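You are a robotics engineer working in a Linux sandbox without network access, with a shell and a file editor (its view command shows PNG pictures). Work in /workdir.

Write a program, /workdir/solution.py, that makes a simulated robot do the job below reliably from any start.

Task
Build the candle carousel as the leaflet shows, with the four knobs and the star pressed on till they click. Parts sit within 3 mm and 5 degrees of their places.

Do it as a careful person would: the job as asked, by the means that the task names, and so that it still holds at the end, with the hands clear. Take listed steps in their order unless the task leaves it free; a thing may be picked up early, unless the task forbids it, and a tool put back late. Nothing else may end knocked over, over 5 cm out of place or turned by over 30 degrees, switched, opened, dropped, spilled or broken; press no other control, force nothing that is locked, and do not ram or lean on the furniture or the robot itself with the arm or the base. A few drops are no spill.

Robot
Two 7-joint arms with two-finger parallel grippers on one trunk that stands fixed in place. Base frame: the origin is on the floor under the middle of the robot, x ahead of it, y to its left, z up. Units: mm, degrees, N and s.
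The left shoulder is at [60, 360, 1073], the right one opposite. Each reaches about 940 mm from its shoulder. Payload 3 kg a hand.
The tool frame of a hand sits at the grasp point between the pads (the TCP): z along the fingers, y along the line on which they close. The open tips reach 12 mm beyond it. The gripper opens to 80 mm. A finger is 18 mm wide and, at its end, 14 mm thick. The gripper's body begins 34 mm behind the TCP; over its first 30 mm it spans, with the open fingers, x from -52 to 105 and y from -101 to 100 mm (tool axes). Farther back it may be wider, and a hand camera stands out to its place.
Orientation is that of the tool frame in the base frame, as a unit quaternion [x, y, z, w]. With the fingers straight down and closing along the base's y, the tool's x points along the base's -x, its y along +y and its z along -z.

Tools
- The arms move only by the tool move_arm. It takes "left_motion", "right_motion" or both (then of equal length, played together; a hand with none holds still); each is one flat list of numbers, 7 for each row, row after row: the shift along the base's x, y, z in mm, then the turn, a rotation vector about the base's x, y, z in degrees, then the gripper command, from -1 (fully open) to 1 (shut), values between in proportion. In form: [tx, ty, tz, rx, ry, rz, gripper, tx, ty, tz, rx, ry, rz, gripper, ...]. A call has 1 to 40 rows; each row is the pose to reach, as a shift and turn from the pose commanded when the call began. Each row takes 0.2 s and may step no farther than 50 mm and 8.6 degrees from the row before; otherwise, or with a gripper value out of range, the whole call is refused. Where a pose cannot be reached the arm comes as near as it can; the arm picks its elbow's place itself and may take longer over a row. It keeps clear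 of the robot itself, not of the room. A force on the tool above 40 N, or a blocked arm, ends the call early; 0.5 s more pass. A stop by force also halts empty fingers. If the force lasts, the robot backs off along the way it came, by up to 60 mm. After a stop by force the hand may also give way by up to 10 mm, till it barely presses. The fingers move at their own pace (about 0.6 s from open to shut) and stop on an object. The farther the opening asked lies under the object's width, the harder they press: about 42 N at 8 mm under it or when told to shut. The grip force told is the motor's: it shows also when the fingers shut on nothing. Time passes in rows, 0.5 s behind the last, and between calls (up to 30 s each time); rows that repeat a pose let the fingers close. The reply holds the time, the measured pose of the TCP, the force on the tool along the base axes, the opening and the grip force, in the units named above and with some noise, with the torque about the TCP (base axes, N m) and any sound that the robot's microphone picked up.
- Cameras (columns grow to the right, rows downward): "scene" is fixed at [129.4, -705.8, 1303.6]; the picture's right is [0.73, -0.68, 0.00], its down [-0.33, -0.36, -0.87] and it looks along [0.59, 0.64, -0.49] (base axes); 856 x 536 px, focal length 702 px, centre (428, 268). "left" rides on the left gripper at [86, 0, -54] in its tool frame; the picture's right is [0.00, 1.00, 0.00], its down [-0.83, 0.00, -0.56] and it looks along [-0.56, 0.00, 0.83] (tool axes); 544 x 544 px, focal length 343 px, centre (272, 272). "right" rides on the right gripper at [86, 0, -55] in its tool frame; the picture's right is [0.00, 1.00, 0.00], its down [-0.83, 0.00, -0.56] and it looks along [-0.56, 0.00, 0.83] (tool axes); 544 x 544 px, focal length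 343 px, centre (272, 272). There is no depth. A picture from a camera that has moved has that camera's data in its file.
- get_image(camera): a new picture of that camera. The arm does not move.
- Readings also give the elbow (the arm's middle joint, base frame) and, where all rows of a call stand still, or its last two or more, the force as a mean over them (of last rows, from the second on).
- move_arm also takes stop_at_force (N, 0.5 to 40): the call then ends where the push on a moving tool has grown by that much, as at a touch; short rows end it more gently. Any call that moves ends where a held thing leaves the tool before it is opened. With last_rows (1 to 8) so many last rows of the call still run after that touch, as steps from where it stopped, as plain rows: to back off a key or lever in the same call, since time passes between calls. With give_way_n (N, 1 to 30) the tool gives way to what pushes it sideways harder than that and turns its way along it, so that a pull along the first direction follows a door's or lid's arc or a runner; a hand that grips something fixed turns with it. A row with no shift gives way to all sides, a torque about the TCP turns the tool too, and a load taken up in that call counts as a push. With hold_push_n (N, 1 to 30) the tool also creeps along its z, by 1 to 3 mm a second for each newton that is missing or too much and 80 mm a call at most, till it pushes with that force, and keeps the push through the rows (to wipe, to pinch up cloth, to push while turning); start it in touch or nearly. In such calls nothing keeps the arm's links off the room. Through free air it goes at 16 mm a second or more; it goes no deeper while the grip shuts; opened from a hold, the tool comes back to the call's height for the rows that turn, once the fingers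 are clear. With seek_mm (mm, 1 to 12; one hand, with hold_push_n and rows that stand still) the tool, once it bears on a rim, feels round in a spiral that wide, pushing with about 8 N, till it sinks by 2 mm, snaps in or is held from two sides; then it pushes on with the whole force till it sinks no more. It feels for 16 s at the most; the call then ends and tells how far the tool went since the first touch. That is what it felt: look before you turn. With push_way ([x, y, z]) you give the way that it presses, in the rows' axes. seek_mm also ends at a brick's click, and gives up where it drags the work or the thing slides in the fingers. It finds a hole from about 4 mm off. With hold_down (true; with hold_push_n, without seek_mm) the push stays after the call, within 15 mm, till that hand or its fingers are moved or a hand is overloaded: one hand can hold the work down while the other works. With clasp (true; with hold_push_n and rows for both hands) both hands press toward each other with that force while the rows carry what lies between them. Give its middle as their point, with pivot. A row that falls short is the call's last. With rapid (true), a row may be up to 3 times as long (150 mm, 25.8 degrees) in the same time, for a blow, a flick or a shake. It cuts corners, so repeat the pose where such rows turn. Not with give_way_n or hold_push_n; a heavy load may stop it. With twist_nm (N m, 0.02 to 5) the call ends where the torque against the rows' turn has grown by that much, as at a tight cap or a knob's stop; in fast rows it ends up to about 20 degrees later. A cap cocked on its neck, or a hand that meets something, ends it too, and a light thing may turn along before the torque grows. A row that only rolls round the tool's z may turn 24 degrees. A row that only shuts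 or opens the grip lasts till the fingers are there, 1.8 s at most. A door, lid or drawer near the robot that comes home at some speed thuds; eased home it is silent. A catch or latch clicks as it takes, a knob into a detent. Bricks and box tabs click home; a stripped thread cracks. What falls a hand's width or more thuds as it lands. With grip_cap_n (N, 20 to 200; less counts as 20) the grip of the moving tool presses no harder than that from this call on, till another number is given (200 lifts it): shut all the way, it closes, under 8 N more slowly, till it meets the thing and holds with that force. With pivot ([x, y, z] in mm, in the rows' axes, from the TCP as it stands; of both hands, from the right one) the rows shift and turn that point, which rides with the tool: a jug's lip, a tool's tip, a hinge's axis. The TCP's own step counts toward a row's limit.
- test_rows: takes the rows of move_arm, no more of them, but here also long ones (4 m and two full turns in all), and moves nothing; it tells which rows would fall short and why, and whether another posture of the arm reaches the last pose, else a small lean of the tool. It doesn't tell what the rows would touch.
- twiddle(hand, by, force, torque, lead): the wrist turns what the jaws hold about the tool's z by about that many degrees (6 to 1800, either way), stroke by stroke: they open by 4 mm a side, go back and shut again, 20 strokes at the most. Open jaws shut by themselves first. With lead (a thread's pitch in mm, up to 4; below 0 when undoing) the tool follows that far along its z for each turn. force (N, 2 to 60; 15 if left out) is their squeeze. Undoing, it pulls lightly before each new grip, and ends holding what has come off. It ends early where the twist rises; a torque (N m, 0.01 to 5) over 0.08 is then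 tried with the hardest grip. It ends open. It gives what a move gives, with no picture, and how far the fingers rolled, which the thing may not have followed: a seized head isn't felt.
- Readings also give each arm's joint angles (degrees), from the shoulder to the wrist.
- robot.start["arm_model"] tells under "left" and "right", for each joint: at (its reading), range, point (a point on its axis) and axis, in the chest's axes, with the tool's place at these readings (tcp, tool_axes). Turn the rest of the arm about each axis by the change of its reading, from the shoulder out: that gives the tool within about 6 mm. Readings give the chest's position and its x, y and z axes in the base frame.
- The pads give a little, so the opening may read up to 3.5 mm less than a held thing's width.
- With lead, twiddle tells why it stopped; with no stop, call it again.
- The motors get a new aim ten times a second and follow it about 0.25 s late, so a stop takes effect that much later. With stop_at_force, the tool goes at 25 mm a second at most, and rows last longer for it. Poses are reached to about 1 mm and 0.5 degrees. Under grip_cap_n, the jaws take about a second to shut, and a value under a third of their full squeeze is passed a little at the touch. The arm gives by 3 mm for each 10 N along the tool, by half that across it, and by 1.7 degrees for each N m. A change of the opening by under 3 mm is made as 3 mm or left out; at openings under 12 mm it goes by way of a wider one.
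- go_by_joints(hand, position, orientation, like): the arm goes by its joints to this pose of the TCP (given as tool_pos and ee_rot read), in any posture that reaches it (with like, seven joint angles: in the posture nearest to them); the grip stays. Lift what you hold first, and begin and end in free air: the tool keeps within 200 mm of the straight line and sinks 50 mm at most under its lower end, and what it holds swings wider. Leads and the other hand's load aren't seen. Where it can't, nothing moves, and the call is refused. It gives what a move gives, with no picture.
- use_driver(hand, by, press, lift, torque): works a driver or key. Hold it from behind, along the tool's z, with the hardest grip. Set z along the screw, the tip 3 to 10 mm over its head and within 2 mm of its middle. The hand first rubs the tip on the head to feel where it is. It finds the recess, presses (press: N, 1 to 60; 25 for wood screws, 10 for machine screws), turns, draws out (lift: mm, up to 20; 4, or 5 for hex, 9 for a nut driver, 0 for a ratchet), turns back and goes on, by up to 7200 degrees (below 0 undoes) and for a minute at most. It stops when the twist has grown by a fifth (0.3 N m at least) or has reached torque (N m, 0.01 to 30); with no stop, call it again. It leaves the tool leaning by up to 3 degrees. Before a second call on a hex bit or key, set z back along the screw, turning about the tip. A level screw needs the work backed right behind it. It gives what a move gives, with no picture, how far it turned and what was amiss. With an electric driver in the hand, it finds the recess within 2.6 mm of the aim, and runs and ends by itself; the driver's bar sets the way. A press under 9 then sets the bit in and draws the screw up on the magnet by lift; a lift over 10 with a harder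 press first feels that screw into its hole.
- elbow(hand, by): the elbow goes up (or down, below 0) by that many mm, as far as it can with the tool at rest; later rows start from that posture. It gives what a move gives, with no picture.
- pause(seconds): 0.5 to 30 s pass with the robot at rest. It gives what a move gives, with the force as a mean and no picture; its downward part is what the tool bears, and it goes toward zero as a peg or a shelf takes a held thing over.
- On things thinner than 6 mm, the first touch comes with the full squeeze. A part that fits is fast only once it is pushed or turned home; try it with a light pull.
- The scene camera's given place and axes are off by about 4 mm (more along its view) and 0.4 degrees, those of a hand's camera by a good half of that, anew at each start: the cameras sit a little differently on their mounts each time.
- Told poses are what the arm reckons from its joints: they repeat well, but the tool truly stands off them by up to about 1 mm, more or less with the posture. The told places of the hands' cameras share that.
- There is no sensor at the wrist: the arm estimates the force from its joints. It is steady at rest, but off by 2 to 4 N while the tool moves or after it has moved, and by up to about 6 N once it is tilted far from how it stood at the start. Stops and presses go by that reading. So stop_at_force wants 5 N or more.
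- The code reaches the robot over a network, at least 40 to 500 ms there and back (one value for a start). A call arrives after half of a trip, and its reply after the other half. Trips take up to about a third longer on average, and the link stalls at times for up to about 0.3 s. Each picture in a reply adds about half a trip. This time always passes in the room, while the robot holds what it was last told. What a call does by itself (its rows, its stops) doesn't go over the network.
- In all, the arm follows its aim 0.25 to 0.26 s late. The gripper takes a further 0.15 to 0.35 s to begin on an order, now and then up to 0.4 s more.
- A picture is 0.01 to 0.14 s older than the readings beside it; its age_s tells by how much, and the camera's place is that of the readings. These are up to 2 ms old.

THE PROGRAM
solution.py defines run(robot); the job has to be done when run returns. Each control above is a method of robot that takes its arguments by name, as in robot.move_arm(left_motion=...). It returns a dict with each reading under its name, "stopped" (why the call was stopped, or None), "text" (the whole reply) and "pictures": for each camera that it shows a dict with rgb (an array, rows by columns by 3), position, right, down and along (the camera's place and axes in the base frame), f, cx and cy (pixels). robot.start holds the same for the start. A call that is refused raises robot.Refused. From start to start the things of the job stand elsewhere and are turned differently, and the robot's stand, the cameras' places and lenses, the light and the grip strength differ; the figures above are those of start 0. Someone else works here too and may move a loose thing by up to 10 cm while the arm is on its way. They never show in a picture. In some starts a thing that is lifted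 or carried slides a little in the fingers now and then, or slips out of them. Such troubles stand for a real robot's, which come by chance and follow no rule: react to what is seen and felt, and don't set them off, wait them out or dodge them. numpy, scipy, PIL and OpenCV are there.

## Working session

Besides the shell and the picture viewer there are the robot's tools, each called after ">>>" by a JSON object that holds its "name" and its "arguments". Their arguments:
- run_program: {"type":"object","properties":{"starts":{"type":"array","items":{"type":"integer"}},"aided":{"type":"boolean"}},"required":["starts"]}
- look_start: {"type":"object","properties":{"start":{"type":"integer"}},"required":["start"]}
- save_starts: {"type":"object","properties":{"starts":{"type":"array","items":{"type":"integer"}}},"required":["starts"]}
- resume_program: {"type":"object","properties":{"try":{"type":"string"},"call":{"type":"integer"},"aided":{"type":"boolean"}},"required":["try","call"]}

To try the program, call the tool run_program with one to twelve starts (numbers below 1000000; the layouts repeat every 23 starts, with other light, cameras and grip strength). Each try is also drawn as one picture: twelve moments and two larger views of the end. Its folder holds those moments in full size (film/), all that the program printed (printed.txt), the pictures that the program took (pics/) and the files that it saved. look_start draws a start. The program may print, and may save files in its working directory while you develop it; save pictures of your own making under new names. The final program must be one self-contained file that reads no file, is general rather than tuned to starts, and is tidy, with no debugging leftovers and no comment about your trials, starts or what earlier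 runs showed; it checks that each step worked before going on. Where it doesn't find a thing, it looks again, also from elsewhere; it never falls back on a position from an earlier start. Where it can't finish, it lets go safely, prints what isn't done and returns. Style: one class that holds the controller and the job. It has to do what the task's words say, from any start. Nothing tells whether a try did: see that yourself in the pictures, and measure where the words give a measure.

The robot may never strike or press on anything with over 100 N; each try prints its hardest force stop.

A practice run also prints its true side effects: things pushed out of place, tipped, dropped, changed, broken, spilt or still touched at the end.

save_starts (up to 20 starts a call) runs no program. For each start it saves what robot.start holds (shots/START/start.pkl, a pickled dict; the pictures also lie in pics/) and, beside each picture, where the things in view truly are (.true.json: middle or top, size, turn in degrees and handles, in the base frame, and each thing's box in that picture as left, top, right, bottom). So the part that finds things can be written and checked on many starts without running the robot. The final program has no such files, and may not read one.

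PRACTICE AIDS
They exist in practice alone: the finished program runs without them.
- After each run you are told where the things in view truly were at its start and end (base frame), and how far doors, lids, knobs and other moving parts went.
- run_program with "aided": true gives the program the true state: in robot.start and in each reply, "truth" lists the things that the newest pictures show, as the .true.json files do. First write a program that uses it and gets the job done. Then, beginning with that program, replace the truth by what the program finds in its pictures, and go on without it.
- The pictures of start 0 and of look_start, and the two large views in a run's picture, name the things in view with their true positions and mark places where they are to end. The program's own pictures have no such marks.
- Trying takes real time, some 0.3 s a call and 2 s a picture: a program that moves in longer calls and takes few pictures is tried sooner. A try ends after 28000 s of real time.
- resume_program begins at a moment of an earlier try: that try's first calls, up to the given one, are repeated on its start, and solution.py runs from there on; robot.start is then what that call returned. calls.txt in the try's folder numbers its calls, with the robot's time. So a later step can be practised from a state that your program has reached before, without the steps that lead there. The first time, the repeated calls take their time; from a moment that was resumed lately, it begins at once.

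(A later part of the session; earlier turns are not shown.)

```bash
cd /workdir && cat src/f_room.py
```

```text
# ---------------------------------------------------------------- the table as a map of heights

MAP_LOW, MAP_STEP, MAP_SIZE = np.array([400.0, -780.0]), 1.5, np.array([500, 1100])


def cells(points):
    """Row and column in the map."""
    index = np.clip(np.round((points[..., :2] - MAP_LOW) / MAP_STEP).astype(np.int32), 0, MAP_SIZE - 1)
    return index[..., 1], index[..., 0]


def disc(radius):
    return cv2.getStructuringElement(cv2.MORPH_ELLIPSE, (2 * int(radius / MAP_STEP) + 1,) * 2)


def depth_in(mask):
    return np.minimum(cv2.distanceTransform(mask.astype(np.uint8), cv2.DIST_L2, 5), 200) * MAP_STEP


def place_of(rows, columns):
    return MAP_LOW + MAP_STEP * np.stack([columns, rows], -1)


def read_table(views):
    """The heights of mats, risers and leaflet, where mats and table lie bare, and the area of the table."""
    def level(colour, height, least=0.5):
        return (colour_volume(views, (), colour, (*MAP_LOW, height), (*MAP_SIZE, 1), MAP_STEP)[0] > least).astype(np.uint8)

    def large(mask):
        outlines = cv2.findContours(mask, cv2.RETR_EXTERNAL, cv2.CHAIN_APPROX_SIMPLE)[0]
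        return [outline for outline in outlines if cv2.contourArea(outline) * MAP_STEP ** 2 > 15000]

    blue = cv2.morphologyEx(level("blue", TABLE + MAT), cv2.MORPH_OPEN, disc(4))
    wood = cv2.morphologyEx(level("table", TABLE, 0.4), cv2.MORPH_OPEN, disc(6))
    mats, table = np.zeros_like(blue), np.zeros_like(blue)
    for outline in large(cv2.morphologyEx(blue, cv2.MORPH_CLOSE, disc(16))):
        cv2.fillConvexPoly(mats, np.round(cv2.boxPoints(cv2.minAreaRect(outline))).astype(np.int32), 1)
    for outline in large(cv2.morphologyEx(wood | mats, cv2.MORPH_CLOSE, disc(8))):
        cv2.fillConvexPoly(table, cv2.convexHull(outline), 1)
    risers = cv2.morphologyEx(level("table", TABLE + 2 * MAT) * (depth_in(mats) > 6), cv2.MORPH_OPEN, disc(3))
    floor = TABLE + MAT * (mats + cv2.dilate(risers, disc(2)))

    white = cv2.morphologyEx(level("white", TABLE + 2), cv2.MORPH_OPEN, disc(4))
    white[:, :cells(np.array([860.0, 0.0]))[1]] = 0
    behind = np.cumsum(np.maximum.accumulate(cv2.dilate(white, np.ones((21, 3), np.uint8)), axis=1), axis=1)
    leaflet = TABLE + np.minimum(2.2 * MAP_STEP * behind, 210)
    return Record(floor=np.maximum(floor, leaflet).astype(np.float32), table=table > 0,
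                  bare=np.where(mats, blue, wood * (depth_in(1 - mats) > 4)) > 0)


def height_map(floor, placed):
    """The floor with (shape, pose) pairs on it. What overhangs counts as solid down to the floor."""
    top = floor.copy()
    for shape, where in placed:
        points = apply(where, np.vstack([shape.skin, shape.point]))
        np.maximum.at(top, cells(points), points[:, 2].astype(np.float32))
    return cv2.morphologyEx(top, cv2.MORPH_CLOSE, np.ones((7, 7), np.uint8))


def free_spots(bare, top, radius, near, most):
    """Places on bare mat or table with room for a part, spread out, the nearest first."""
    rows, columns = np.nonzero(depth_in(bare) > radius + 12)
    places, spots = np.column_stack([place_of(rows, columns), top[rows, columns]]), []
    while len(places) and len(spots) < most:
        spots.append(places[np.linalg.norm(places[:, :2] - near, axis=1).argmin()])
        places = places[np.linalg.norm(places - spots[-1], axis=1) > 45]
    return spots


# ---------------------------------------------------------------- room and reach for the hand

def frustum(near, far, step):
    """Points on a block between two rectangles (x from, x to, y from, y to, z), without its far face."""
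    near, far, points = np.array(near, float), np.array(far, float), []
    for share in np.linspace(0, 1, int(abs(far[4] - near[4]) / step) + 2):
        x0, x1, y0, y1, z = near + share * (far - near)
        xs, ys = (np.linspace(a, b, int((b - a) / step) + 2) for a, b in ((x0, x1), (y0, y1)))
        points += [(x, y, z) for x in xs for y in ys if not share or x in (xs[0], xs[-1]) or y in (ys[0], ys[-1])]
    return np.array(points)


@lru_cache(None)
def hand_points(opening):
    """Points on the fingers, the gripper's body, its camera and the wrist, in the tool frame."""
    finger = np.vstack([frustum((-10, 10, 0, 14, 12), (-10, 10, 0, 15, -7), 4),
                        frustum((-10, 10, 7, 15, -7), (-11, 11, 7, 27, -33), 5)]) + (0, opening / 2, 0)
    wrist = [(*radius * toward(a)[:2], z) for z, radius in zip(range(-100, -260, -14), [46] * 4 + [60] * 8)
             for a in range(0, 360, 12)]
    return np.vstack([finger, finger * (1, -1, 1), wrist,
                      frustum((-22, 22, -101, 101, -33), (-33, 33, -103, 103, -100), 7),
                      frustum((-53, -22, -16, 16, -45), (-53, -22, -16, 16, -90), 6),
                      frustum((70, 90, -22, 22, -43), (70, 106, -22, 22, -58), 6),
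                      frustum((26, 106, -22, 22, -58), (26, 100, -22, 22, -90), 7)]).astype(np.float32)


def spread(tools, points):
    """The points at each of many poses."""
    tools = np.asarray(tools, np.float32)
    return points.astype(np.float32) @ tools[:, :3, :3].transpose(0, 2, 1) + tools[:, None, :3, 3]


def room_over(top):
    """A height map with, for levels 3 mm apart, the sideways gap (in quarter mm) to whatever stands higher."""
    return Record(top=top, gaps=np.array([cv2.convertScaleAbs(depth_in(top <= TABLE + 1 + 3 * k), alpha=4) for k in range(75)]))


def side_room(room, tools, points):
    """For each tool pose, the gap between the points and whatever stands higher than they do."""
    world = spread(tools, points)
    rows, columns = cells(world)
    above = (world[..., 2] - room.top[rows, columns]).min(1) > 0.6
    levels = np.clip(np.ceil((world[..., 2] - TABLE - 1) / 3).astype(np.int32), 0, len(room.gaps) - 1)
    return above * (room.gaps[levels, rows, columns].min(1) / 4 - 1)


def hand_turn(azimuth, tilt):
    """The fingers point along the azimuth, tilted from straight down; above 0 the camera is underneath."""
    return pose(turn=(0, 0, azimuth)) @ pose(turn=(0, -tilt, 0)) @ DOWN


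def wrist_of(shoulder, tools):
    """For tool poses: how far the wrist is from the shoulder, and how far the hand is twisted outward."""
    x, z, place = tools[..., :3, 0], tools[..., :3, 2], tools[..., :3, 3] - shoulder
    flange = place - 207 * z
    stretch = np.linalg.norm(flange - 88 * unit(flange - (flange * z).sum(-1, keepdims=True) * z), axis=-1)
    level = x + x[..., 2:] / (1.001 - z[..., 2:]) * (z - UP)
    twist = np.degrees(np.arctan2(-level[..., 1], -level[..., 0]) - np.arctan2(flange[..., 1], flange[..., 0]))
    return stretch, wrap(-np.sign(shoulder[1]) * twist - 45) + 45


def strain(shoulder, tools):
    """How awkward tool poses are for an arm: 0 at ease, infinite out of its reach."""
    stretch, twist = wrist_of(shoulder, tools)
    outward = (tools[..., :2, 2] * unit(tools[..., :2, 3] - shoulder[:2])).sum(-1)
    cost = (np.maximum(stretch - 675, 0) / 20) ** 2 + (np.maximum(abs(twist - 20) - 30, 0) / 110) ** 2
    cost += 4 * (1 + tools[..., 2, 2])
    return np.where((stretch < 712) & (abs(twist - 45) < 150) & (outward < 0.68) & (tools[..., 2, 2] < -0.15), cost, np.inf)


def effort(shoulders, room, tools, opening):
    """For each arm and tool pose, how awkward and how tight it is."""
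    cost = np.array([strain(shoulder, tools) for shoulder in shoulders])
    gap = np.where(np.isfinite(cost).any(0), np.inf, 0)
    for points in (hand_points(opening)[::9], hand_points(opening)):
        live = gap > 1.5
        if live.any():
            gap[live] = side_room(room, tools[live], points)
    return cost + np.where(gap > 1.5, (np.maximum(11 - gap, 0) / 5) ** 2, np.inf)


def between(a, b, step, turn_step=7.5):
    """Poses on the straight way from a to b, without a."""
    turn = turn_of(b[:3, :3] @ a[:3, :3].T)
    count = int(max(length(b[:3, 3] - a[:3, 3]) / step, length(turn) / turn_step)) + 1
    return [pose(a[:3, 3] + share * (b[:3, 3] - a[:3, 3]), pose(turn=share * turn)[:3, :3] @ a[:3, :3])
            for share in np.arange(1, count + 1) / count]


def swept(shoulder, a, b):
    """Poses from a to b that twist the hand the way round that the wrist allows."""
    leans = [swing(-UP, end[:3, 2]) for end in (a, b)]
    first, last = (heading(-(pose(turn=-lean) @ end)[:3, 0]) for lean, end in zip(leans, (a, b)))
    twist = -np.sign(shoulder[1]) * (wrist_of(shoulder, b)[1] - wrist_of(shoulder, a)[1])
    twist += wrap(last - first - twist)
    count = int(max(length(b[:3, 3] - a[:3, 3]) / 30, (abs(twist) + length(leans[1] - leans[0])) / 7.5)) + 1
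    return [pose(a[:3, 3] + share * (b[:3, 3] - a[:3, 3]), leans[0] + share * (leans[1] - leans[0]))
            @ hand_turn(first + share * twist, 0) for share in np.linspace(0, 1, count + 1)]


def lifts(top, tools, points, margin=14.0):
    """How far each tool pose has to rise for the points to pass over everything."""
    world = spread(tools, points)
    return np.maximum((cv2.dilate(top, disc(margin + 4))[cells(world)] - world[..., 2]).max(1) + margin, 0)


def route(shoulder, top, a, b, points):
    """A way from a that first rises, then sinks, and passes over everything. It ends over b if b is not in the clear."""
    tools = np.array(swept(shoulder, a, b))
    need = lifts(top, tools, points) + tools[:, 2, 3]
    end = pose((*b[:2, 3], need[-1]), b[:3, :3])
    need = ndimage.maximum_filter1d(need, 3)
    tools[:, 2, 3] = np.minimum(np.maximum.accumulate(need), np.maximum.accumulate(need[::-1])[::-1])
    stops = [a, tools[0], *tools, tools[-1], end]
    return [tool for here, there in zip(stops, stops[1:]) for tool in between(here, there, 36, 7.6)]


def outlooks(shoulders, top, point):
    """An arm, and two poses from which its camera sees a point well from different sides."""
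    tools = np.array([pose(point) @ hand_turn(azimuth, tilt) @ pose((0, 0, -65))
                      for azimuth, tilt in product(range(0, 360, 15), (-20, 0, 12, 24, 36))])
    rise = lifts(top, tools, hand_points(80))
    tools[:, 2, 3] += rise
    eyes = (tools @ CAMERA)[:, :3, 3] - point
    sight = point + unit(eyes)[:, None] * np.arange(30, 150, 4.0)[:, None]
    blocked = (cv2.dilate(top, disc(7))[cells(sight)] > sight[..., 2]).any(1)
    cost = np.array([strain(shoulder, tools) for shoulder in shoulders]) + rise / 25 + 5 * blocked
    pairs = cost[:, :, None] + cost[:, None] + np.where(unit(eyes) @ unit(eyes).T < 0.8, 0, 20)
    arm, first, second = np.unravel_index(pairs.argmin(), pairs.shape)
    return arm, tools[[first, second]]


# ---------------------------------------------------------------- choosing grasps

TILTS = (-45, -32, -20, -10, 0, 10, 18, 25, 30, 34)


@lru_cache(None)
def turns_about(count):
    return np.array([standing((0, 0, 0), 360 * k / count) for k in range(count)])


def grasp_styles(kind, where):
    """The ways to hold a part as it rests: the tool in the part's frame, and the turns of the part that suit it too."""
    this, tipped = PARTS[kind], angle(where[:3, 2], UP)
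    upright = tipped < 45 or not this.lying
    hold = this.upright if upright else this.lying
    rolled = heading(where[2]) - 90 if this.period else 0
    frame = pose(hold.at) if upright else standing(hold.at, rolled) @ pose(turn=(-tipped, 0, 0))
    styles = []
    for azimuth, tilt, dip in product(hold.azimuths, TILTS, hold.dips):
        turn = hand_turn(azimuth, tilt)
        rise = 12 * abs(turn[2, 2]) + 10 * abs(turn[2, 0]) - dip
        grasp = frame @ shifted(turn, rise * (UP if upright else turn[:3, 2] / turn[2, 2]))
        for gap in (8.0, 4.5):
            opening = int(hold.width + 2 * gap)
            if distance(this.shape, apply(grasp, hand_points(opening))).min() > 0.7:
                styles.append(Record(grasp=grasp, width=hold.width, opening=opening, turns=turns_about(hold.turns),
                                     cost=(gap < 8) + 0.3 * (hold.dips[0] - dip)))
    return styles


def best_moves(kind, starts, goals, shoulders, room):
    """For each of some starts that rest alike, the cheapest move to one of the goals, each a (pose, price, note)."""
    best = [Record(cost=np.inf) for _ in starts]
    if not (starts and goals):
        return best
    ends, prices = np.array([goal[0] for goal in goals]), np.array([goal[1] for goal in goals])
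    for style in grasp_styles(kind, starts[0]):
        turned = np.array(starts)[:, None] @ style.turns
        picks = effort(shoulders, room, turned.reshape(-1, 4, 4) @ style.grasp, style.opening).reshape(-1, *turned.shape[:2])
        if not np.isfinite(picks).any():
            continue
        puts = effort(shoulders, room, ends @ style.grasp, style.opening) + prices
        for arm, i in np.ndindex(picks.shape[:2]):
            cost = style.cost + picks[arm, i].min() + puts[arm].min()
            if cost < best[i].cost:
                goal, _, seat = goals[puts[arm].argmin()]
                best[i] = Record(cost=cost, arm=arm, style=style, start=turned[i, picks[arm, i].argmin()], goal=goal, seat=seat)
    return best


def set_downs(kind, rests, onward, leans, turns):
    """Goals for setting a part down on its way, priced by the onward move. It may be let go leaning a little."""
    shape = PARTS[kind].shape
    return [(shifted(rest @ turn @ resting(shape, lean), drop * UP), move.cost + 4 + lean / 10 + drop / 2, None)
            for rest, move in zip(rests, onward) if move.cost < np.inf
            for turn, lean, drop in product(turns_about(turns), leans, (0, 3.5))]


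def plan(kind, start, goals, spots, shoulders, room):
    """The next move for a part: to one of the goals, or else to a spot from which it gets there more easily."""
    def best(ends):
        return best_moves(kind, [start], ends, shoulders, room)[0]

    this, move = PARTS[kind], best(goals)
    if move.cost > 7 and this.topples is not None:
        rests = [standing(spot) for spot in spots]
        stands = set_downs(kind, rests, best_moves(kind, rests, goals, shoulders, room), {0, this.topples / 2, this.topples}, 24)
        move, goals = min(move, best(stands), key=lambda option: option.cost), goals + stands[::5]
    if move.cost == np.inf and this.lying:
        rests = [standing(spot, yaw) @ resting(this.shape, this.tilts[1]) for spot in spots[::3] for yaw in range(0, 360, 30)]
        move = best(set_downs(kind, rests, best_moves(kind, rests, goals, shoulders, room), {0}, 1))
    return move
```

```bash
cd /workdir && cat src/g_job.py
```

```text
# ---------------------------------------------------------------- the controller and the job

SEARCH_ORDER = ("base", "turntable", "fan", "brace", "spindle", "pillar", "candle", "tree", "star", "knob")
SURVEYS = ([(570, 460, 0), (720, 460, -15), (720, 260, 0), (570, 260, 0), (570, 60, 10), (720, 60, 0)],
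           [(540, 520, -35), (660, 560, -60), (700, 340, -50), (560, 180, 40), (690, 150, 50), (600, -20, 30)])
SEEN = 0.28


class Carousel:
    """Finds the parts and puts them together with both arms."""

    def __init__(self, robot):
        self.robot, self.reading = robot, robot.start
        self.hands = [self.make_hand("left", 1), self.make_hand("right", -1)]
        self.shoulders = [hand.shoulder for hand in self.hands]
        self.things, self.holders, self.doubted = [], [], []
        self.ground = Record(floor=np.full(MAP_SIZE[::-1], TABLE, np.float32), table=None, bare=None)
        self.base_in_reach = False

    def make_hand(self, name, side):
        start = self.robot.start
        hand = Record(name=name, side=side, opening=80.0, held=None, mount=None, balance=None,
                      rest=pose((450, 450 * side, 1050)) @ DOWN,
                      shoulder=np.add(start["chest position"], start["arm_model"][name]["point"][0]))
        hand.camera_offset = start["pictures"][name]["position"] - (self.tool(hand) @ CAMERA)[:3, 3]
        return hand

    # ------------------------------------------------------------ what stands where

    def all_of(self, kind):
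        return [thing for thing in self.things if thing.kind == kind]

    def seated(self, kind):
        return [thing for thing in self.all_of(kind) if thing.seat is not None]

    def placed(self, *without):
        return [(PARTS[thing.kind].shape, thing.pose) for thing in self.things
                if not any(thing is other for other in without)] + self.holders

    def heights(self, *without):
        return height_map(self.ground.floor, self.placed(*without))

    def seat_pose(self, kind, seat):
        return self.all_of("turntable" if kind == "tree" else "base")[0].pose @ PARTS[kind].seats[seat]

    def free_seats(self, kind):
        taken = [thing.seat for thing in self.seated(kind)]
        return [seat for seat in range(len(PARTS[kind].seats)) if seat not in taken]

    def carry_along(self, things, change):
        for thing in things:
            thing.pose = change @ thing.pose

    def assembly(self):
        return [thing for thing in self.things if thing.seat is not None]

    # ------------------------------------------------------------ moving

    def tool(self, hand):
        return pose(self.reading[hand.name + "_tool_pos"], Rotation.from_quat(self.reading[hand.name + "_ee_rot"]).as_matrix())

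    def width(self, hand):
        return self.reading[hand.name + "_grip_width"]

    def off(self, hand, goal):
        return length(self.tool(hand)[:3, 3] - goal[:3, 3])

    def follow(self, hand, tools, **guard):
        """Plays tool poses as rows. Tells whether it got through them without being stopped."""
        while tools:
            start, rows = self.tool(hand), []
            tools = between(start, tools[0], 45, 7.5) + tools[1:]
            for tool in tools[:40]:
                turn = turn_of(tool[:3, :3] @ start[:3, :3].T)
                if length(turn) > 100:
                    break
                rows += [*(tool[:3, 3] - start[:3, 3]), *turn, 1 - hand.opening / 40]
            self.reading = self.robot.move_arm(**{hand.name + "_motion": [float(value) for value in rows]}, **guard)
            if hand.held and self.width(hand) < 2.0:
                kind, hand.held = hand.held.kind, None
                raise RuntimeError(f"the {kind} slipped out of the hand")
            if self.reading["stopped"]:
                return False
            tools = tools[len(rows) // 7:]
        return True

    def slide(self, hand, goal, step=20.0, **guard):
        return self.follow(hand, between(self.tool(hand), goal, step, step / 3) + [goal], **guard)

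    def feel_to(self, hand, goal, slow_from=12.0, force=7.0):
        """Goes to a pose, slowly at the end, and stops at a touch. Tells whether it touched nothing."""
        way = between(self.tool(hand), goal, 1.25, 1.0)
        quick = max(len(way) - int(slow_from / 1.25), 0)
        return self.follow(hand, way[3:quick:4] + way[quick:] + [goal], stop_at_force=force)

    def rise(self, hand, height, step=12.0):
        self.slide(hand, shifted(self.tool(hand), height * UP), step)

    def set_opening(self, hand, opening):
        hand.opening = opening
        self.follow(hand, [self.tool(hand)] * 3)

    def bulk(self, hand):
        """Points on the hand and on what it holds, in the tool frame, with room for that to slide down."""
        points = hand_points(int(max(hand.opening, self.width(hand))))
        if not hand.held:
            return points
        skin = apply(hand.held.pose, PARTS[hand.held.kind].shape.skin)
        return np.vstack([points, skin, skin + (0, 0, 16)])

    def travel(self, hand, goal):
        """Goes over everything to where the way down to a pose begins. The other hand first makes room."""
        for other in self.hands:
            if other is not hand and self.off(other, other.rest) > 20:
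                self.transit(other, other.rest)
        self.transit(hand, goal)

    def transit(self, hand, goal):
        way = route(hand.shoulder, self.heights(), self.tool(hand), goal, self.bulk(hand))
        if not self.follow(hand, way + way[-1:]):
            raise RuntimeError(f"the {hand.name} arm was stopped on its way")
        if self.off(hand, way[-1]) > 4 or length(turn_of(inverse(way[-1]) @ self.tool(hand))) > 3:
            raise RuntimeError(f"the {hand.name} arm did not reach its pose")

    # ------------------------------------------------------------ looking

    def picture(self, hand):
        return self.robot.get_image(camera=hand.name)["pictures"][hand.name]

    def view_of(self, hand, picture):
        tool = shifted(told_pose(picture), -hand.camera_offset) @ inverse(CAMERA)
        view = make_view(picture, tool @ hand.mount, tool, self.width(hand))
        if hand.balance:
            add_colours(view, hand.balance)
        return view

    def look(self, hand):
        return self.view_of(hand, self.picture(hand))

    def survey(self, stations):
        """Views of the whole table. The first ones also give each camera's mount and colour cast."""
        views = []
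        for hand in self.hands:
            hand.opening, pictures = 80.0, []
            for x, y, azimuth in stations:
                self.travel(hand, pose((x, hand.side * y + 30, 990)) @ hand_turn(hand.side * azimuth, 0))
                pictures.append(self.picture(hand))
            if hand.mount is None:
                hand.mount = camera_mount(pictures)
                hand.balance = colour_balance([self.view_of(hand, picture) for picture in pictures])
            views += [self.view_of(hand, picture) for picture in pictures]
        return views

    def take_stock(self):
        """Finds all parts anew, with a second round of views if some are missing."""
        views, built = [], self.assembly()
        for stations in SURVEYS:
            views += self.survey(stations)
            ground = read_table(views)
            self.ground = ground if self.ground.table is None else Record(**dict(vars(self.ground), bare=ground.bare))
            self.things = []
            for kind in SEARCH_ORDER:
                self.add_found(kind, views, built)
            if all(len(self.all_of(kind)) == len(PARTS[kind].seats) for kind in PARTS):
                break
        if not self.holders:
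            self.holders = [(PARTS[thing.kind].holder, pose(thing.pose[:3, 3])) for thing in self.things
                            if PARTS[thing.kind].holder and thing.seat is None and thing.pose[2, 2] > 0.9]

    def add_found(self, kind, views, built):
        this = PARTS[kind]
        for tilts in dict.fromkeys([(0,) if this.holder else this.tilts, this.tilts]):
            lacking = len(this.seats) - len(self.all_of(kind))
            if not lacking:
                return
            found = find(kind, tilts, views, self.placed(), self.ground.floor, lacking)
            found.sort(key=lambda result: sum(length(result.pose[:3, 3] - place) < 20 for place in self.doubted) - result.trust)
            self.things += [Record(kind=kind, pose=result.pose, seat=None) for result in found[:lacking]]
        if kind == "base" and self.things:
            self.things[0].seat = 0
            if built:
                turned = self.things[0].pose @ turns_about(4)
                self.things[0].pose = max(turned, key=lambda option: option[:3, 0] @ built[0].pose[:3, 0])
                self.carry_along(built[1:], self.things[0].pose @ inverse(built[0].pose))
                built[0], self.things = self.things[0], self.things + built[1:]

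    def look_at(self, point):
        """Two close views of a point, by the hand that gets them best."""
        arm, tools = outlooks(self.shoulders, self.heights(), point)
        hand, views = self.hands[arm], []
        hand.opening = 80.0
        for tool in sorted(tools, key=lambda tool: self.off(hand, tool)):
            self.travel(hand, tool)
            views.append(self.look(hand))
        return views

    def inspect(self, thing):
        """Measures a loose part from close by."""
        this = PARTS[thing.kind]
        middle = apply(thing.pose, this.shape.middle)
        views, others = self.look_at(middle), beside(self.placed(thing), middle)
        result = measure(thing.kind, thing.pose, views, others, reaches=(8, 5, 3, 1.8, 1.0))
        if this.topples and this.lying:
            result = max(result, settle(thing.kind, this.tilts, apply(result.pose, this.shape.middle), views, others),
                         key=lambda option: option.score)
        if result.share < SEEN:
            self.doubted.append(thing.pose[:3, 3])
            raise RuntimeError(f"the {thing.kind} is not where it was")
        self.carry_along(self.assembly() if thing.kind == "base" else [thing], result.pose @ inverse(thing.pose))

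    def measure_held(self, hand, view):
        """Corrects where the held part sits between the pads, where it may have slid or swung."""
        held, this = hand.held, PARTS[hand.held.kind]
        across, results = view.tool[:3, 1], []
        for slid, swung in product((0, 5, 10, 15, 21), (0, -12, 12)):
            start = shifted(view.tool @ pose(turn=(0, swung, 0)) @ held.pose, -slid * UP)
            axes = np.column_stack([unit(np.cross(across, start[:3, 2])), across, start[:3, 2]])
            result = fit(this.shape, start, [view], (1.5, 0.3, 2.5, 0.5, 4, 3 if this.period else 0.01), (),
                         (7, 4, 2, 1.0), apply(inverse(start), view.tool[:3, 3]), axes)
            results.append((result.score - (0.03 * result.seen if slid or swung else 0), result))
        result = max(results, key=lambda pair: pair[0])[1]
        if result.share < SEEN:
            raise RuntimeError(f"the {held.kind} has turned in the hand")
        held.pose = inverse(view.tool) @ result.pose
        view.blockers.append((this.shape, result.pose))

    def measure_seat(self, kind, seat, view):
        """Follows the base if it has shifted, and gives the seat's pose as its host shows it."""
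        base, hosts = self.all_of("base")[0], self.seated(PARTS[kind].host)
        result = fit(PARTS["base"].shape, base.pose, [view], (2, 2, 0.7, 0.15, 0.15, 1.5), self.placed(base))
        if result.share > SEEN:
            self.carry_along(self.assembly(), result.pose @ inverse(base.pose))
        elif result.seen > 300:
            raise RuntimeError("the base is not where it was")
        change, frame = np.eye(4), hosts[0].pose if len(hosts) == 1 else base.pose
        if hosts[0] is not base:
            spins = hosts[0].kind in ("turntable", "fan")
            group = hosts + (self.seated("tree") if kind == "tree" else [])
            shape = make_shape(*[moved(piece, inverse(frame) @ thing.pose) for thing in group for piece in PARTS[thing.kind].shape.pieces])
            result = max((fit(shape, frame @ standing((0, 0, 0), yaw), [view], (0.8, 0.8, 0.5, 0.5, 0.5, 6 if spins else 0.7),
                              self.placed(*group), pivot=(0, 0, 0)) for yaw in ((0, -9, 9, -18, 18) if spins else (0,))),
                         key=lambda option: option.score)
            if result.share > SEEN:
                change = result.pose @ inverse(frame)
            if kind == "tree":
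                self.carry_along(group, change)
                change = np.eye(4)
        return change @ self.seat_pose(kind, seat)

    def sits(self, thing, views):
        """Whether the views show a part in its seat. Its turn there is taken from them."""
        this = PARTS[thing.kind]
        result = fit(this.shape, thing.pose, views, (1.5, 1.5, 2, 1, 1, 8 if this.period else 0.01), self.placed(thing))
        error = inverse(thing.pose) @ result.pose
        if result.share < SEEN or length(error[:3, 3] * (1, 1, 0.7)) > 2.8 or angle(error[:3, 2], UP) > 4:
            return False
        thing.pose = thing.pose @ standing((0, 0, 0), heading(error[:3, 0]))
        return True

    # ------------------------------------------------------------ taking and placing

    def pick(self, thing, move):
        hand, grasp = self.hands[move.arm], move.start @ move.style.grasp
        hand.opening = move.style.opening
        self.travel(hand, shifted(grasp, 20 * UP))
        self.feel_to(hand, grasp)
        if self.off(hand, grasp) > 3:
            raise RuntimeError(f"the fingers met something on their way to the {thing.kind}")
        self.set_opening(hand, 0.0)
        if abs(self.width(hand) - move.style.width) > 3.6:
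            raise RuntimeError(f"the fingers missed the {thing.kind}")
        self.things = [other for other in self.things if other is not thing]
        hand.held = Record(kind=thing.kind, pose=inverse(move.style.grasp), width=self.width(hand), move=move)
        return hand

    def let_go(self, hand, seat=None):
        held, hand.held = hand.held, None
        thing = Record(kind=held.kind, pose=self.tool(hand) @ held.pose, seat=seat)
        self.things.append(thing)
        self.set_opening(hand, held.move.style.opening)
        return thing

    def set_down(self, hand, goal):
        tool = goal @ inverse(hand.held.pose)
        self.travel(hand, shifted(tool, 10 * UP))
        self.measure_held(hand, self.look(hand))
        self.feel_to(hand, shifted(goal @ inverse(hand.held.pose), -1.0 * UP), force=6.0)
        thing = self.let_go(hand)
        self.rise(hand, 40)
        return thing

    def tool_for(self, hand, seat_pose, like):
        """The tool pose that puts the held part on a seat, turned about as in the pose like."""
        yaws = PARTS[hand.held.kind].yaws
        yaw = heading((inverse(seat_pose) @ like @ hand.held.pose)[:3, 0])
        return seat_pose @ standing((0, 0, 0), yaw if yaws > 4 else round(yaw / 90) * 90) @ inverse(hand.held.pose)

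    def insert(self, hand, move):
        kind, this = hand.held.kind, PARTS[hand.held.kind]
        tool = move.goal @ inverse(hand.held.pose)
        self.travel(hand, shifted(tool, (this.entry + 28) * UP))
        for attempt in range(4):
            self.feel_to(hand, shifted(tool, (this.entry + (16 if attempt else 28)) * UP), slow_from=0)
            view = self.look(hand)
            self.measure_held(hand, view)
            tool = self.tool_for(hand, self.measure_seat(kind, move.seat, view), tool)
            self.feel_to(hand, shifted(tool, (this.entry + 7) * UP), slow_from=0)
            self.feel_to(hand, shifted(tool, -4 * UP), slow_from=min(this.entry + 12, 45))
            caught = 16 if kind == "brace" else this.entry - 3.5
            if self.short_of(hand, tool) > caught and attempt:
                self.follow(hand, [self.tool(hand)] * 2, hold_push_n=10, seek_mm=4, push_way=[0, 0, -1])
            if self.short_of(hand, tool) < caught:
                break
            self.rise(hand, 10)
        else:
            raise RuntimeError(f"the {kind} does not go on")
        if this.clicks:
            self.press(hand, tool)
        elif self.short_of(hand, tool) > 1.5:
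            self.feel_to(hand, shifted(tool, -7 * UP), slow_from=45, force=18.0)
        yaw = heading((inverse(self.seat_pose(kind, move.seat)) @ self.tool(hand) @ hand.held.pose)[:3, 0])
        thing = self.let_go(hand, move.seat)
        thing.pose = self.seat_pose(kind, move.seat) @ standing((0, 0, 0), yaw)
        self.rise(hand, 45)
        if not self.sits(thing, [self.look(hand)]) and not self.sits(thing, self.look_at(apply(thing.pose, this.shape.middle))):
            self.things = [other for other in self.things if other is not thing]
            raise RuntimeError(f"the {kind} is not in its seat")

    def short_of(self, hand, tool):
        return self.tool(hand)[2, 3] - tool[2, 3]

    def press(self, hand, tool):
        """Presses straight down till it clicks."""
        for force in (16.0, 24.0, 32.0):
            self.feel_to(hand, shifted(self.tool(hand), -18 * UP), slow_from=18, force=force)
            if "click" in self.reading["text"]:
                return True
        return False

    # ------------------------------------------------------------ the job

    def plan_for(self, thing, goals, keep_clear=None):
        top, this = self.heights(thing), PARTS[thing.kind]
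        base = self.all_of("base")[0].pose[:3, 3]
        bare = self.ground.bare & (top == self.ground.floor)
        bare[cells(base - (0, 125, 0))[0]:cells(base + (0, 125, 0))[0]] = False
        spots = free_spots(bare, top, this.shape.radius * 0.6, (620, base[1]), 20)
        return plan(thing.kind, thing.pose, goals, spots, self.shoulders, room_over(top))

    def seat_goals(self, kind):
        """Goals in the free seat that lies farthest from the robot."""
        side = self.shoulders[0] if kind == "tree" else self.shoulders[1]
        return [(self.seat_pose(kind, seat) @ turn, -length(self.seat_pose(kind, seat)[:2, 3] - side[:2]) / 20
                 + max(length(self.seat_pose(kind, other)[:2, 3] - side[:2]) for other in self.free_seats(kind)) / 20, seat)
                for seat in self.free_seats(kind) for turn in turns_about(PARTS[kind].yaws)]

    def advance(self, kind):
        """Brings one part of a kind into its seat, or a step nearer to it."""
        loose = [thing for thing in self.all_of(kind) if thing.seat is None]
        if not loose:
            raise RuntimeError(f"a {kind} cannot be found")
        if len(loose) > 1:
            loose.sort(key=lambda thing: self.plan_for(thing, self.seat_goals(kind)).cost)
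        self.inspect(loose[0])
        move = self.plan_for(loose[0], self.seat_goals(kind))
        if move.cost == np.inf:
            raise RuntimeError(f"there is no way to take the {kind}")
        hand = self.pick(loose[0], move)
        self.rise(hand, 22, 5.0)
        if move.seat is None:
            self.set_down(hand, move.goal)
        else:
            self.insert(hand, move)

    def draw_base_near(self):
        """Slides the base toward the table's front edge, so that both arms reach all round it."""
        base = self.all_of("base")[0]
        rows, _ = cells(base.pose[:3, 3] + np.outer(np.arange(-60, 61, 20), (0, 1, 0)))
        front = place_of(rows, self.ground.table[rows].argmax(1))[:, 0].max()
        pull = base.pose[0, 3] - max(front + 108, 640)
        if pull > 15:
            self.inspect(base)
            goal = shifted(base.pose, (-pull, 0, 0))
            move = best_moves("base", [base.pose], [(goal @ turn, 0, 0) for turn in turns_about(4)], self.shoulders,
                              room_over(self.heights(base)))[0]
            hand = self.pick(base, move)
            self.rise(hand, 1.5)
            self.feel_to(hand, shifted(self.tool(hand), (-pull, 0, 0)), force=12)
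            self.feel_to(hand, shifted(self.tool(hand), -2 * UP))
            base = self.let_go(hand, 0)
            self.things = [base] + self.things[:-1]
            self.rise(hand, 30)
            self.inspect(base)
        self.base_in_reach = True

    def recover(self):
        """Puts back what a hand still holds, and lifts the hands clear."""
        for hand in self.hands:
            if hand.held:
                self.set_down(hand, hand.held.move.start)
            elif hand.opening == 0:
                self.set_opening(hand, min(self.width(hand) + 12, 80))

    def unfinished(self):
        return [kind for kind in PARTS if self.free_seats(kind)]

    def build(self):
        for _ in range(8):
            try:
                self.recover()
                self.take_stock()
                if not self.base_in_reach:
                    self.draw_base_near()
                while self.unfinished():
                    self.advance(self.unfinished()[0])
                break
            except (RuntimeError, self.robot.Refused) as hitch:
                print("Hitch:", hitch)
        for hand in self.hands:
            self.transit(hand, hand.rest)
        print("Not done: " + ", ".join(self.unfinished()) if self.unfinished() else "The carousel is built.")


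def run(robot):
    Carousel(robot).build()
```

```bash
cd /workdir && cat harness.py ed.py ana.py sv.py lg.sh t21.py; cat t25.py; ls runs
```

```text
"""dev wrapper: logs calls, fits and views of lib.Carousel"""
import os
os.environ['OMP_NUM_THREADS']='1'; os.environ['OPENBLAS_NUM_THREADS']='1'
import sys, pickle, time, traceback, shutil, importlib.util
import numpy as np, cv2
cv2.setNumThreads(1)
def load():
    shutil.copy('/workdir/lib.py','lib_used.py')
    sp=importlib.util.spec_from_file_location('lib','lib_used.py'); m=importlib.util.module_from_spec(sp); sys.modules['lib']=m; sp.loader.exec_module(m); return m
def ps(L,p): return '(%.1f %.1f %.1f | t%.1f az%.0f yaw%.1f)'%(*p[:3,3],L.angle(p[:3,2],L.UP),L.heading(p[:3,2]),L.heading(p[:3,0]))
class Spy:
    def __init__(s,robot,log,L): s.r=robot; s.start=robot.start; s.Refused=robot.Refused; s.log=log; s.n=0; s.truth=None; s.L=L
    def __getattr__(s,name):
        f=getattr(s.r,name)
        def call(**kw):
            s.n+=1
            try: r=f(**kw)
            except s.r.Refused as e: s.log('  #%d REFUSED %s %s'%(s.n,name,e)); raise
            if name=='get_image': s.truth=r.get('truth'); return r
            h='left' if 'left_motion' in kw or kw.get('hand')=='left' else 'right'
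            if h+'_tool_pos' not in r: s.log('  #%d %s %s'%(s.n,name,r['text'])); return r
            std=('tool_pos','ee_rot','_force','torque','width','angles','elbow',"z of",'position','axes','mean force')
            ex={k:v for k,v in r.items() if not k.endswith(std) and k not in('stopped','text','time_s','truth','pictures')}
            m=kw.get(h+'_motion',[0]*7); o={k:v for k,v in kw.items() if not k.endswith('_motion')}
            s.log('  #%d %.0fs %s n%d d(%.1f %.1f %.1f)%s -> %s F%s w%.1f j%s %s %s'%(s.n,r['time_s'],h[0],len(m)//7,*m[-7:-4],o or '',r[h+'_tool_pos'],r[h+'_force'],r[h+'_grip_width'],[round(a) for a in r[h+'_joint angles']],r['stopped'] or '',ex or ''))
            return r
        return call
def make(robot):
    L=load(); out=open('log.txt','w'); t0=time.time(); stack=[]
    def log(t): out.write(t+'\n'); out.flush()
    spy=Spy(robot,log,L); C=L.Carousel; dump=open('views.pkl','wb'); count=[0]
    def short(a):
        if isinstance(a,np.ndarray): return ps(L,a) if a.shape==(4,4) else str(np.round(a,1))
        if hasattr(a,'name'): return a.name
        if hasattr(a,'kind'): return a.kind+ps(L,a.pose)
        if hasattr(a,'style'): return 'move[%.1f arm%d seat%s open%d pick%s put%s]'%(a.cost,a.arm,a.seat,a.style.opening,ps(L,a.start@a.style.grasp),ps(L,a.goal@a.style.grasp))
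        if hasattr(a,'cost'): return 'nomove'
        if isinstance(a,(str,int,float,bool,np.bool_)) or a is None: return str(a)
        return '.'
    def wrap(name):
        f=getattr(C,name)
        def g(self,*a,**k):
            log('%s> %s %s  [%.0f]'%(' '*len(stack),name,' '.join(map(short,a)),time.time()-t0)); stack.append(name)
            try: r=f(self,*a,**k)
            except Exception as e: log('!! %s: %r'%(name,e)); raise
            finally: stack.pop()
            if name=='take_stock':
                for t in self.things: log('   stock %s seat %s'%(short(t),t.seat))
                pickle.dump(('stock',[(t.kind,t.pose,t.seat) for t in self.things],self.ground),dump)
            elif name=='inspect': log('   = '+short(a[0]))
            elif r is not None and not hasattr(r,'name') and short(r)!='.': log('%s< %s %s'%(' '*len(stack),name,short(r)))
            return r
        setattr(C,name,g)
    for n in ('take_stock','inspect','measure_held','measure_seat','sits','pick','set_down','insert','press','plan_for','advance','draw_base_near','recover','let_go','look_at','clear_way','tap_home'):
        if hasattr(C,n): wrap(n)
    fit=L.fit
    def fit2(shape,start,views,*a,**k):
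        r=fit(shape,start,views,*a,**k)
        if sys._getframe(1).f_code.co_name in('measure_held','measure_seat','sits','<genexpr>') and stack and stack[-1] in('measure_held','measure_seat','sits'):
            log('     fit share %.2f seen %.0f d%s r%s doubt%s'%(r.share,r.seen,np.round(r.pose[:3,3]-start[:3,3],1),np.round(L.turn_of(r.pose[:3,:3]@start[:3,:3].T),1),np.round(r.doubt,1)))
        return r
    L.fit=fit2
    vo=C.view_of; seen=set()
    def view_of(self,hand,pic):
        v=vo(self,hand,pic)
        if hand.balance:
            pickle.dump(('view',dict(i=count[0],call=spy.n,hand=hand.name,png=cv2.imencode('.png',v.rgb)[1],pic={k:x for k,x in pic.items() if k!='rgb'},pose=v.pose,tool=v.tool,w=self.width(hand),balance=hand.balance,stack=list(stack),truth=spy.truth,
                things=[(t.kind,t.pose,t.seat) for t in self.things],held=hand.held and (hand.held.kind,hand.held.pose))),dump); dump.flush()
            if 'take_stock' not in stack:
                log('    view %d %s'%(count[0],ps(L,v.tool)))
            count[0]+=1
        return v
    C.view_of=view_of
    c=C(spy); c.log=log
    return L,c
def run(robot):
    L,c=make(robot)
    try: c.build()
    except Exception: c.log(traceback.format_exc()); print(traceback.format_exc()[-600:])
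def scout(robot):
    """survey, then close looks at the small parts"""
    L,c=make(robot); c.take_stock()
    for t in c.all_of('knob')+c.all_of('star')+[t for t in c.all_of('tree') if t.pose[2,2]<0.7]:
        try: c.inspect(t)
        except RuntimeError as e: pass
full=run
def run(robot):
    s=int(os.getcwd().split('start')[-1].split('/')[0]) if 'start' in os.getcwd() else 0
    try: (scout if 2300<=s<2323 else full)(robot)
    except Exception: print(traceback.format_exc()[-600:])
def sub(f,a,b):
    f='/workdir/src/'+f; t=open(f).read(); assert t.count(a)==1,(f,t.count(a),a); open(f,'w').write(t.replace(a,b))
def block(f,first,nxt,new):
    """replace from text `first` up to (not including) text `nxt` (None: end of file)"""
    f='/workdir/src/'+f; t=open(f).read(); assert t.count(first)==1,(t.count(first),first); i=t.index(first); j=t.index(nxt,i+1) if nxt else len(t); open(f,'w').write(t[:i]+new+t[j:])
import os
os.environ['OMP_NUM_THREADS']='1'; os.environ['OPENBLAS_NUM_THREADS']='1'
from dv import *
import lib, time, sys, glob
from harness import ps as _ps
def ps(p): return _ps(lib,p)
NAMES={'carousel base':'base','steel spindle':'spindle','white turntable':'turntable','fir tree':'tree','turned pillar':'pillar','red cross brace':'brace','little red candle':'candle','fan wheel':'fan','pillar knob':'knob'}
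def records(run):
    f=open(f'/workdir/runs/{run}/views.pkl','rb'); out=[]
    while True:
        try: out.append(pickle.load(f))
        except Exception: return out
def mk(d):
    p=dict(d['pic'],rgb=cv2.imdecode(d['png'],1)); v=make_view(p,d['pose'],d['tool'],d['w']); add_colours(v,d['balance']); v.d=d; return v
def load(run):
    R=records(run); return Record(raw=[r[1] for r in R if r[0]=='view'],stocks=[r[1:] for r in R if r[0]=='stock'])
def offline(things,ground):
    c=Carousel.__new__(Carousel); c.shoulders=[np.array([60,360,1073.]),np.array([60,-360,1073.])]
    c.things=[Record(kind=k,pose=p.copy(),seat=s) for k,p,s in things]; c.ground=ground; c.doubted=[]
    c.holders=[(PARTS[t.kind].holder,pose(t.pose[:3,3])) for t in c.things if PARTS[t.kind].holder and t.seat is None]
    return c
def showmap(top,extra=None):
    im=cv2.applyColorMap((np.clip((top-735)/200,0,1)**.5*255).astype(np.uint8),cv2.COLORMAP_TURBO)
    if extra is not None: im[~extra]//=2
    return im[120:1000,50:480].transpose(1,0,2)[::-1,::-1,::-1].copy()
def overlay(d,size=544):
    v=mk(d); items=[(PARTS[k].shape,p) for k,p,s in d['things']]
    if d['held']: items.append((PARTS[d['held'][0]].shape,d['tool']@d['held'][1]))
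    im=v.rgb.copy()
    for i,(sh,w) in enumerate(items):
        e=visible_edges(sh,w,v,items[:i]+items[i+1:],most=300)
        for q in project(v,apply(w,sh.point[e.index])): im[int(round(q[1])),int(round(q[0]))]=(0,255,255)
    return im
"""sv.py RUN i j k ... : montage of views with the model overlaid"""
from ana import *
D=load(sys.argv[1]); raw='-r' in sys.argv
ims=[(mk(D.raw[int(i)]).rgb if raw else overlay(D.raw[int(i)])) for i in sys.argv[2:] if i!='-r']
mont(ims,'v/m.png',3 if len(ims)!=4 else 2,scale=0.8 if len(ims)>2 else 1)
#!/bin/bash
# lg.sh RUN FROM TO [width]
sed -n "$2,$3p" /workdir/runs/$1/log.txt | sed "s/ j\[[^]]*\]//; s/{'stop_at_force': \([0-9.]*\)}/ G\1/; s/stopped in row \([0-9]*\) ([a-z]* hand): the force on the tool changed by as much as was asked[^{]*/TOUCH@\1 /; s/ doubt\[.*//; s/ move\[.*\]  \[/ [/" | grep -v "^ *> \(plan_for\|look_at\|let_go\|measure_held\|measure_seat\)" | cut -c1-${4:-190}
from ana import *
def tl(T): return '%d/%d'%(round(angle(T[:3,2],-UP)*np.sign(-T[2,0]+1e-6)),round(heading(-T[:3,0])))
def dry(c,pull=True):
    base=c.things[0]
    rows,_=cells(base.pose[:3,3]+np.outer(np.arange(-60,61,20),(0,1,0)))
    front=place_of(rows,c.ground.table[rows].argmax(1))[:,0].max()
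    p=base.pose[0,3]-max(front+108,640); print('base',base.pose[:2,3].round(),'pull',round(p))
    if pull and p>0: base.pose=shifted(base.pose,(-p,0,0))
    for kind in list(PARTS)[1:]:
        out=''; t=time.time()
        for n in range(12):
            if not c.free_seats(kind): break
            loose=[x for x in c.all_of(kind) if x.seat is None]
            if not loose: out+=' MISSING'; break
            ms=[c.plan_for(x,c.seat_goals(kind)) for x in loose]; i=int(np.argmin([m.cost for m in ms])); m=ms[i]; x=loose[i]
            if m.cost==np.inf: out+=' NOWAY '+ps(x.pose); x.seat=c.free_seats(kind)[0]; x.pose=c.seat_pose(kind,x.seat); continue
            out+=' [%.1f %s %s>%s%s]'%(m.cost,'LR'[m.arm],tl(m.start@m.style.grasp),tl(m.goal@m.style.grasp),'' if m.seat is not None else ' via(%d,%d,t%d)'%(*m.goal[:2,3],angle(m.goal[:3,2],UP)))
            x.pose,x.seat=m.goal,m.seat
            if m.seat is None and m.goal[2,2]>0.7: x.pose=standing((*m.goal[:2,3],c.ground.floor[cells(m.goal[:3,3])]),heading(m.goal[:3,0]))
        print(' ',kind,'%.0fs'%(time.time()-t),out,flush=True)
if __name__=='__main__':
    for r in sys.argv[1:]:
        D=load(r); c=offline(*D.stocks[0])
        for t in c.all_of('knob'): t.pose=standing((*apply(t.pose,PARTS['knob'].shape.middle)[:2],748))
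        dry(c)
from ana import *
from scipy.optimize import minimize
K=pickle.load(open('v/knobs.pkl','rb')); DD={}; sh=PARTS['knob'].shape; S=[]
for n,t in ((0,0),(1,0),(3,0),(4,0),(5,0),(7,0),(13,0),(18,0),(2,180),(17,90)):
    r,vs,p,_=K[n]; D=DD.get(r) or load(r); DD[r]=D
    V=[mk(D.raw[j]) for j in vs]; c=apply(p,sh.middle)
    res=[measure('knob',standing(c,yaw)@pose(turn=(t,0,0))@pose(-sh.middle),V,[]) for _,yaw in rests('knob',(t,),12.)]
    S.append([V,max(res,key=lambda x:x.score).pose,t])
def shape(r,h,H,e):
    dome=[(r*np.cos(a)**e,h+(H-h)*np.sin(a)**e) for a in np.radians(np.arange(15,90,15))]
    return make_shape(lathe([(0, 9), (4.3, 9), (4.3, 1.2), (5.4, 0), (r, 0), (r, h)]+dome+[(0,H)], "wood"))
def cost(x,show=False):
    s=shape(*x); tot=0
    for it in S:
        V,p,t=it; l=1 if t==0 else 10
        r=fit(s,p,V,(2,2,2,l,l,.01),reaches=(3,1.5,0.8),axes=p[:3,:3]); tot+=r.share
        if show: print(t,round(r.share,2),ps(r.pose)); it[1]=r.pose
    return -tot/len(S)
x=np.array([9.5,11,22,1]); cost(x,True)
r=minimize(cost,x,method='Nelder-Mead',options=dict(initial_simplex=np.vstack([x,x+np.diag([.4,1.2,-1,.15])]),maxfev=70)); print(r.x,r.fun); cost(r.x,True)
s=shape(*r.x); mont([draw(v,[(s,S[i][1])],size=260,pad=8) for i in(0,4,8,9) for v in S[i][0]],'v/m.png',4)
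003_start0
004_start0
005_start0
006_start1
006_start11
006_start19
006_start2
006_start22
006_start4
006_start5
006_start8
007_start2
008_start2
009_start2
009_start2301
009_start2305
009_start2308
009_start2319
009_start2322
```

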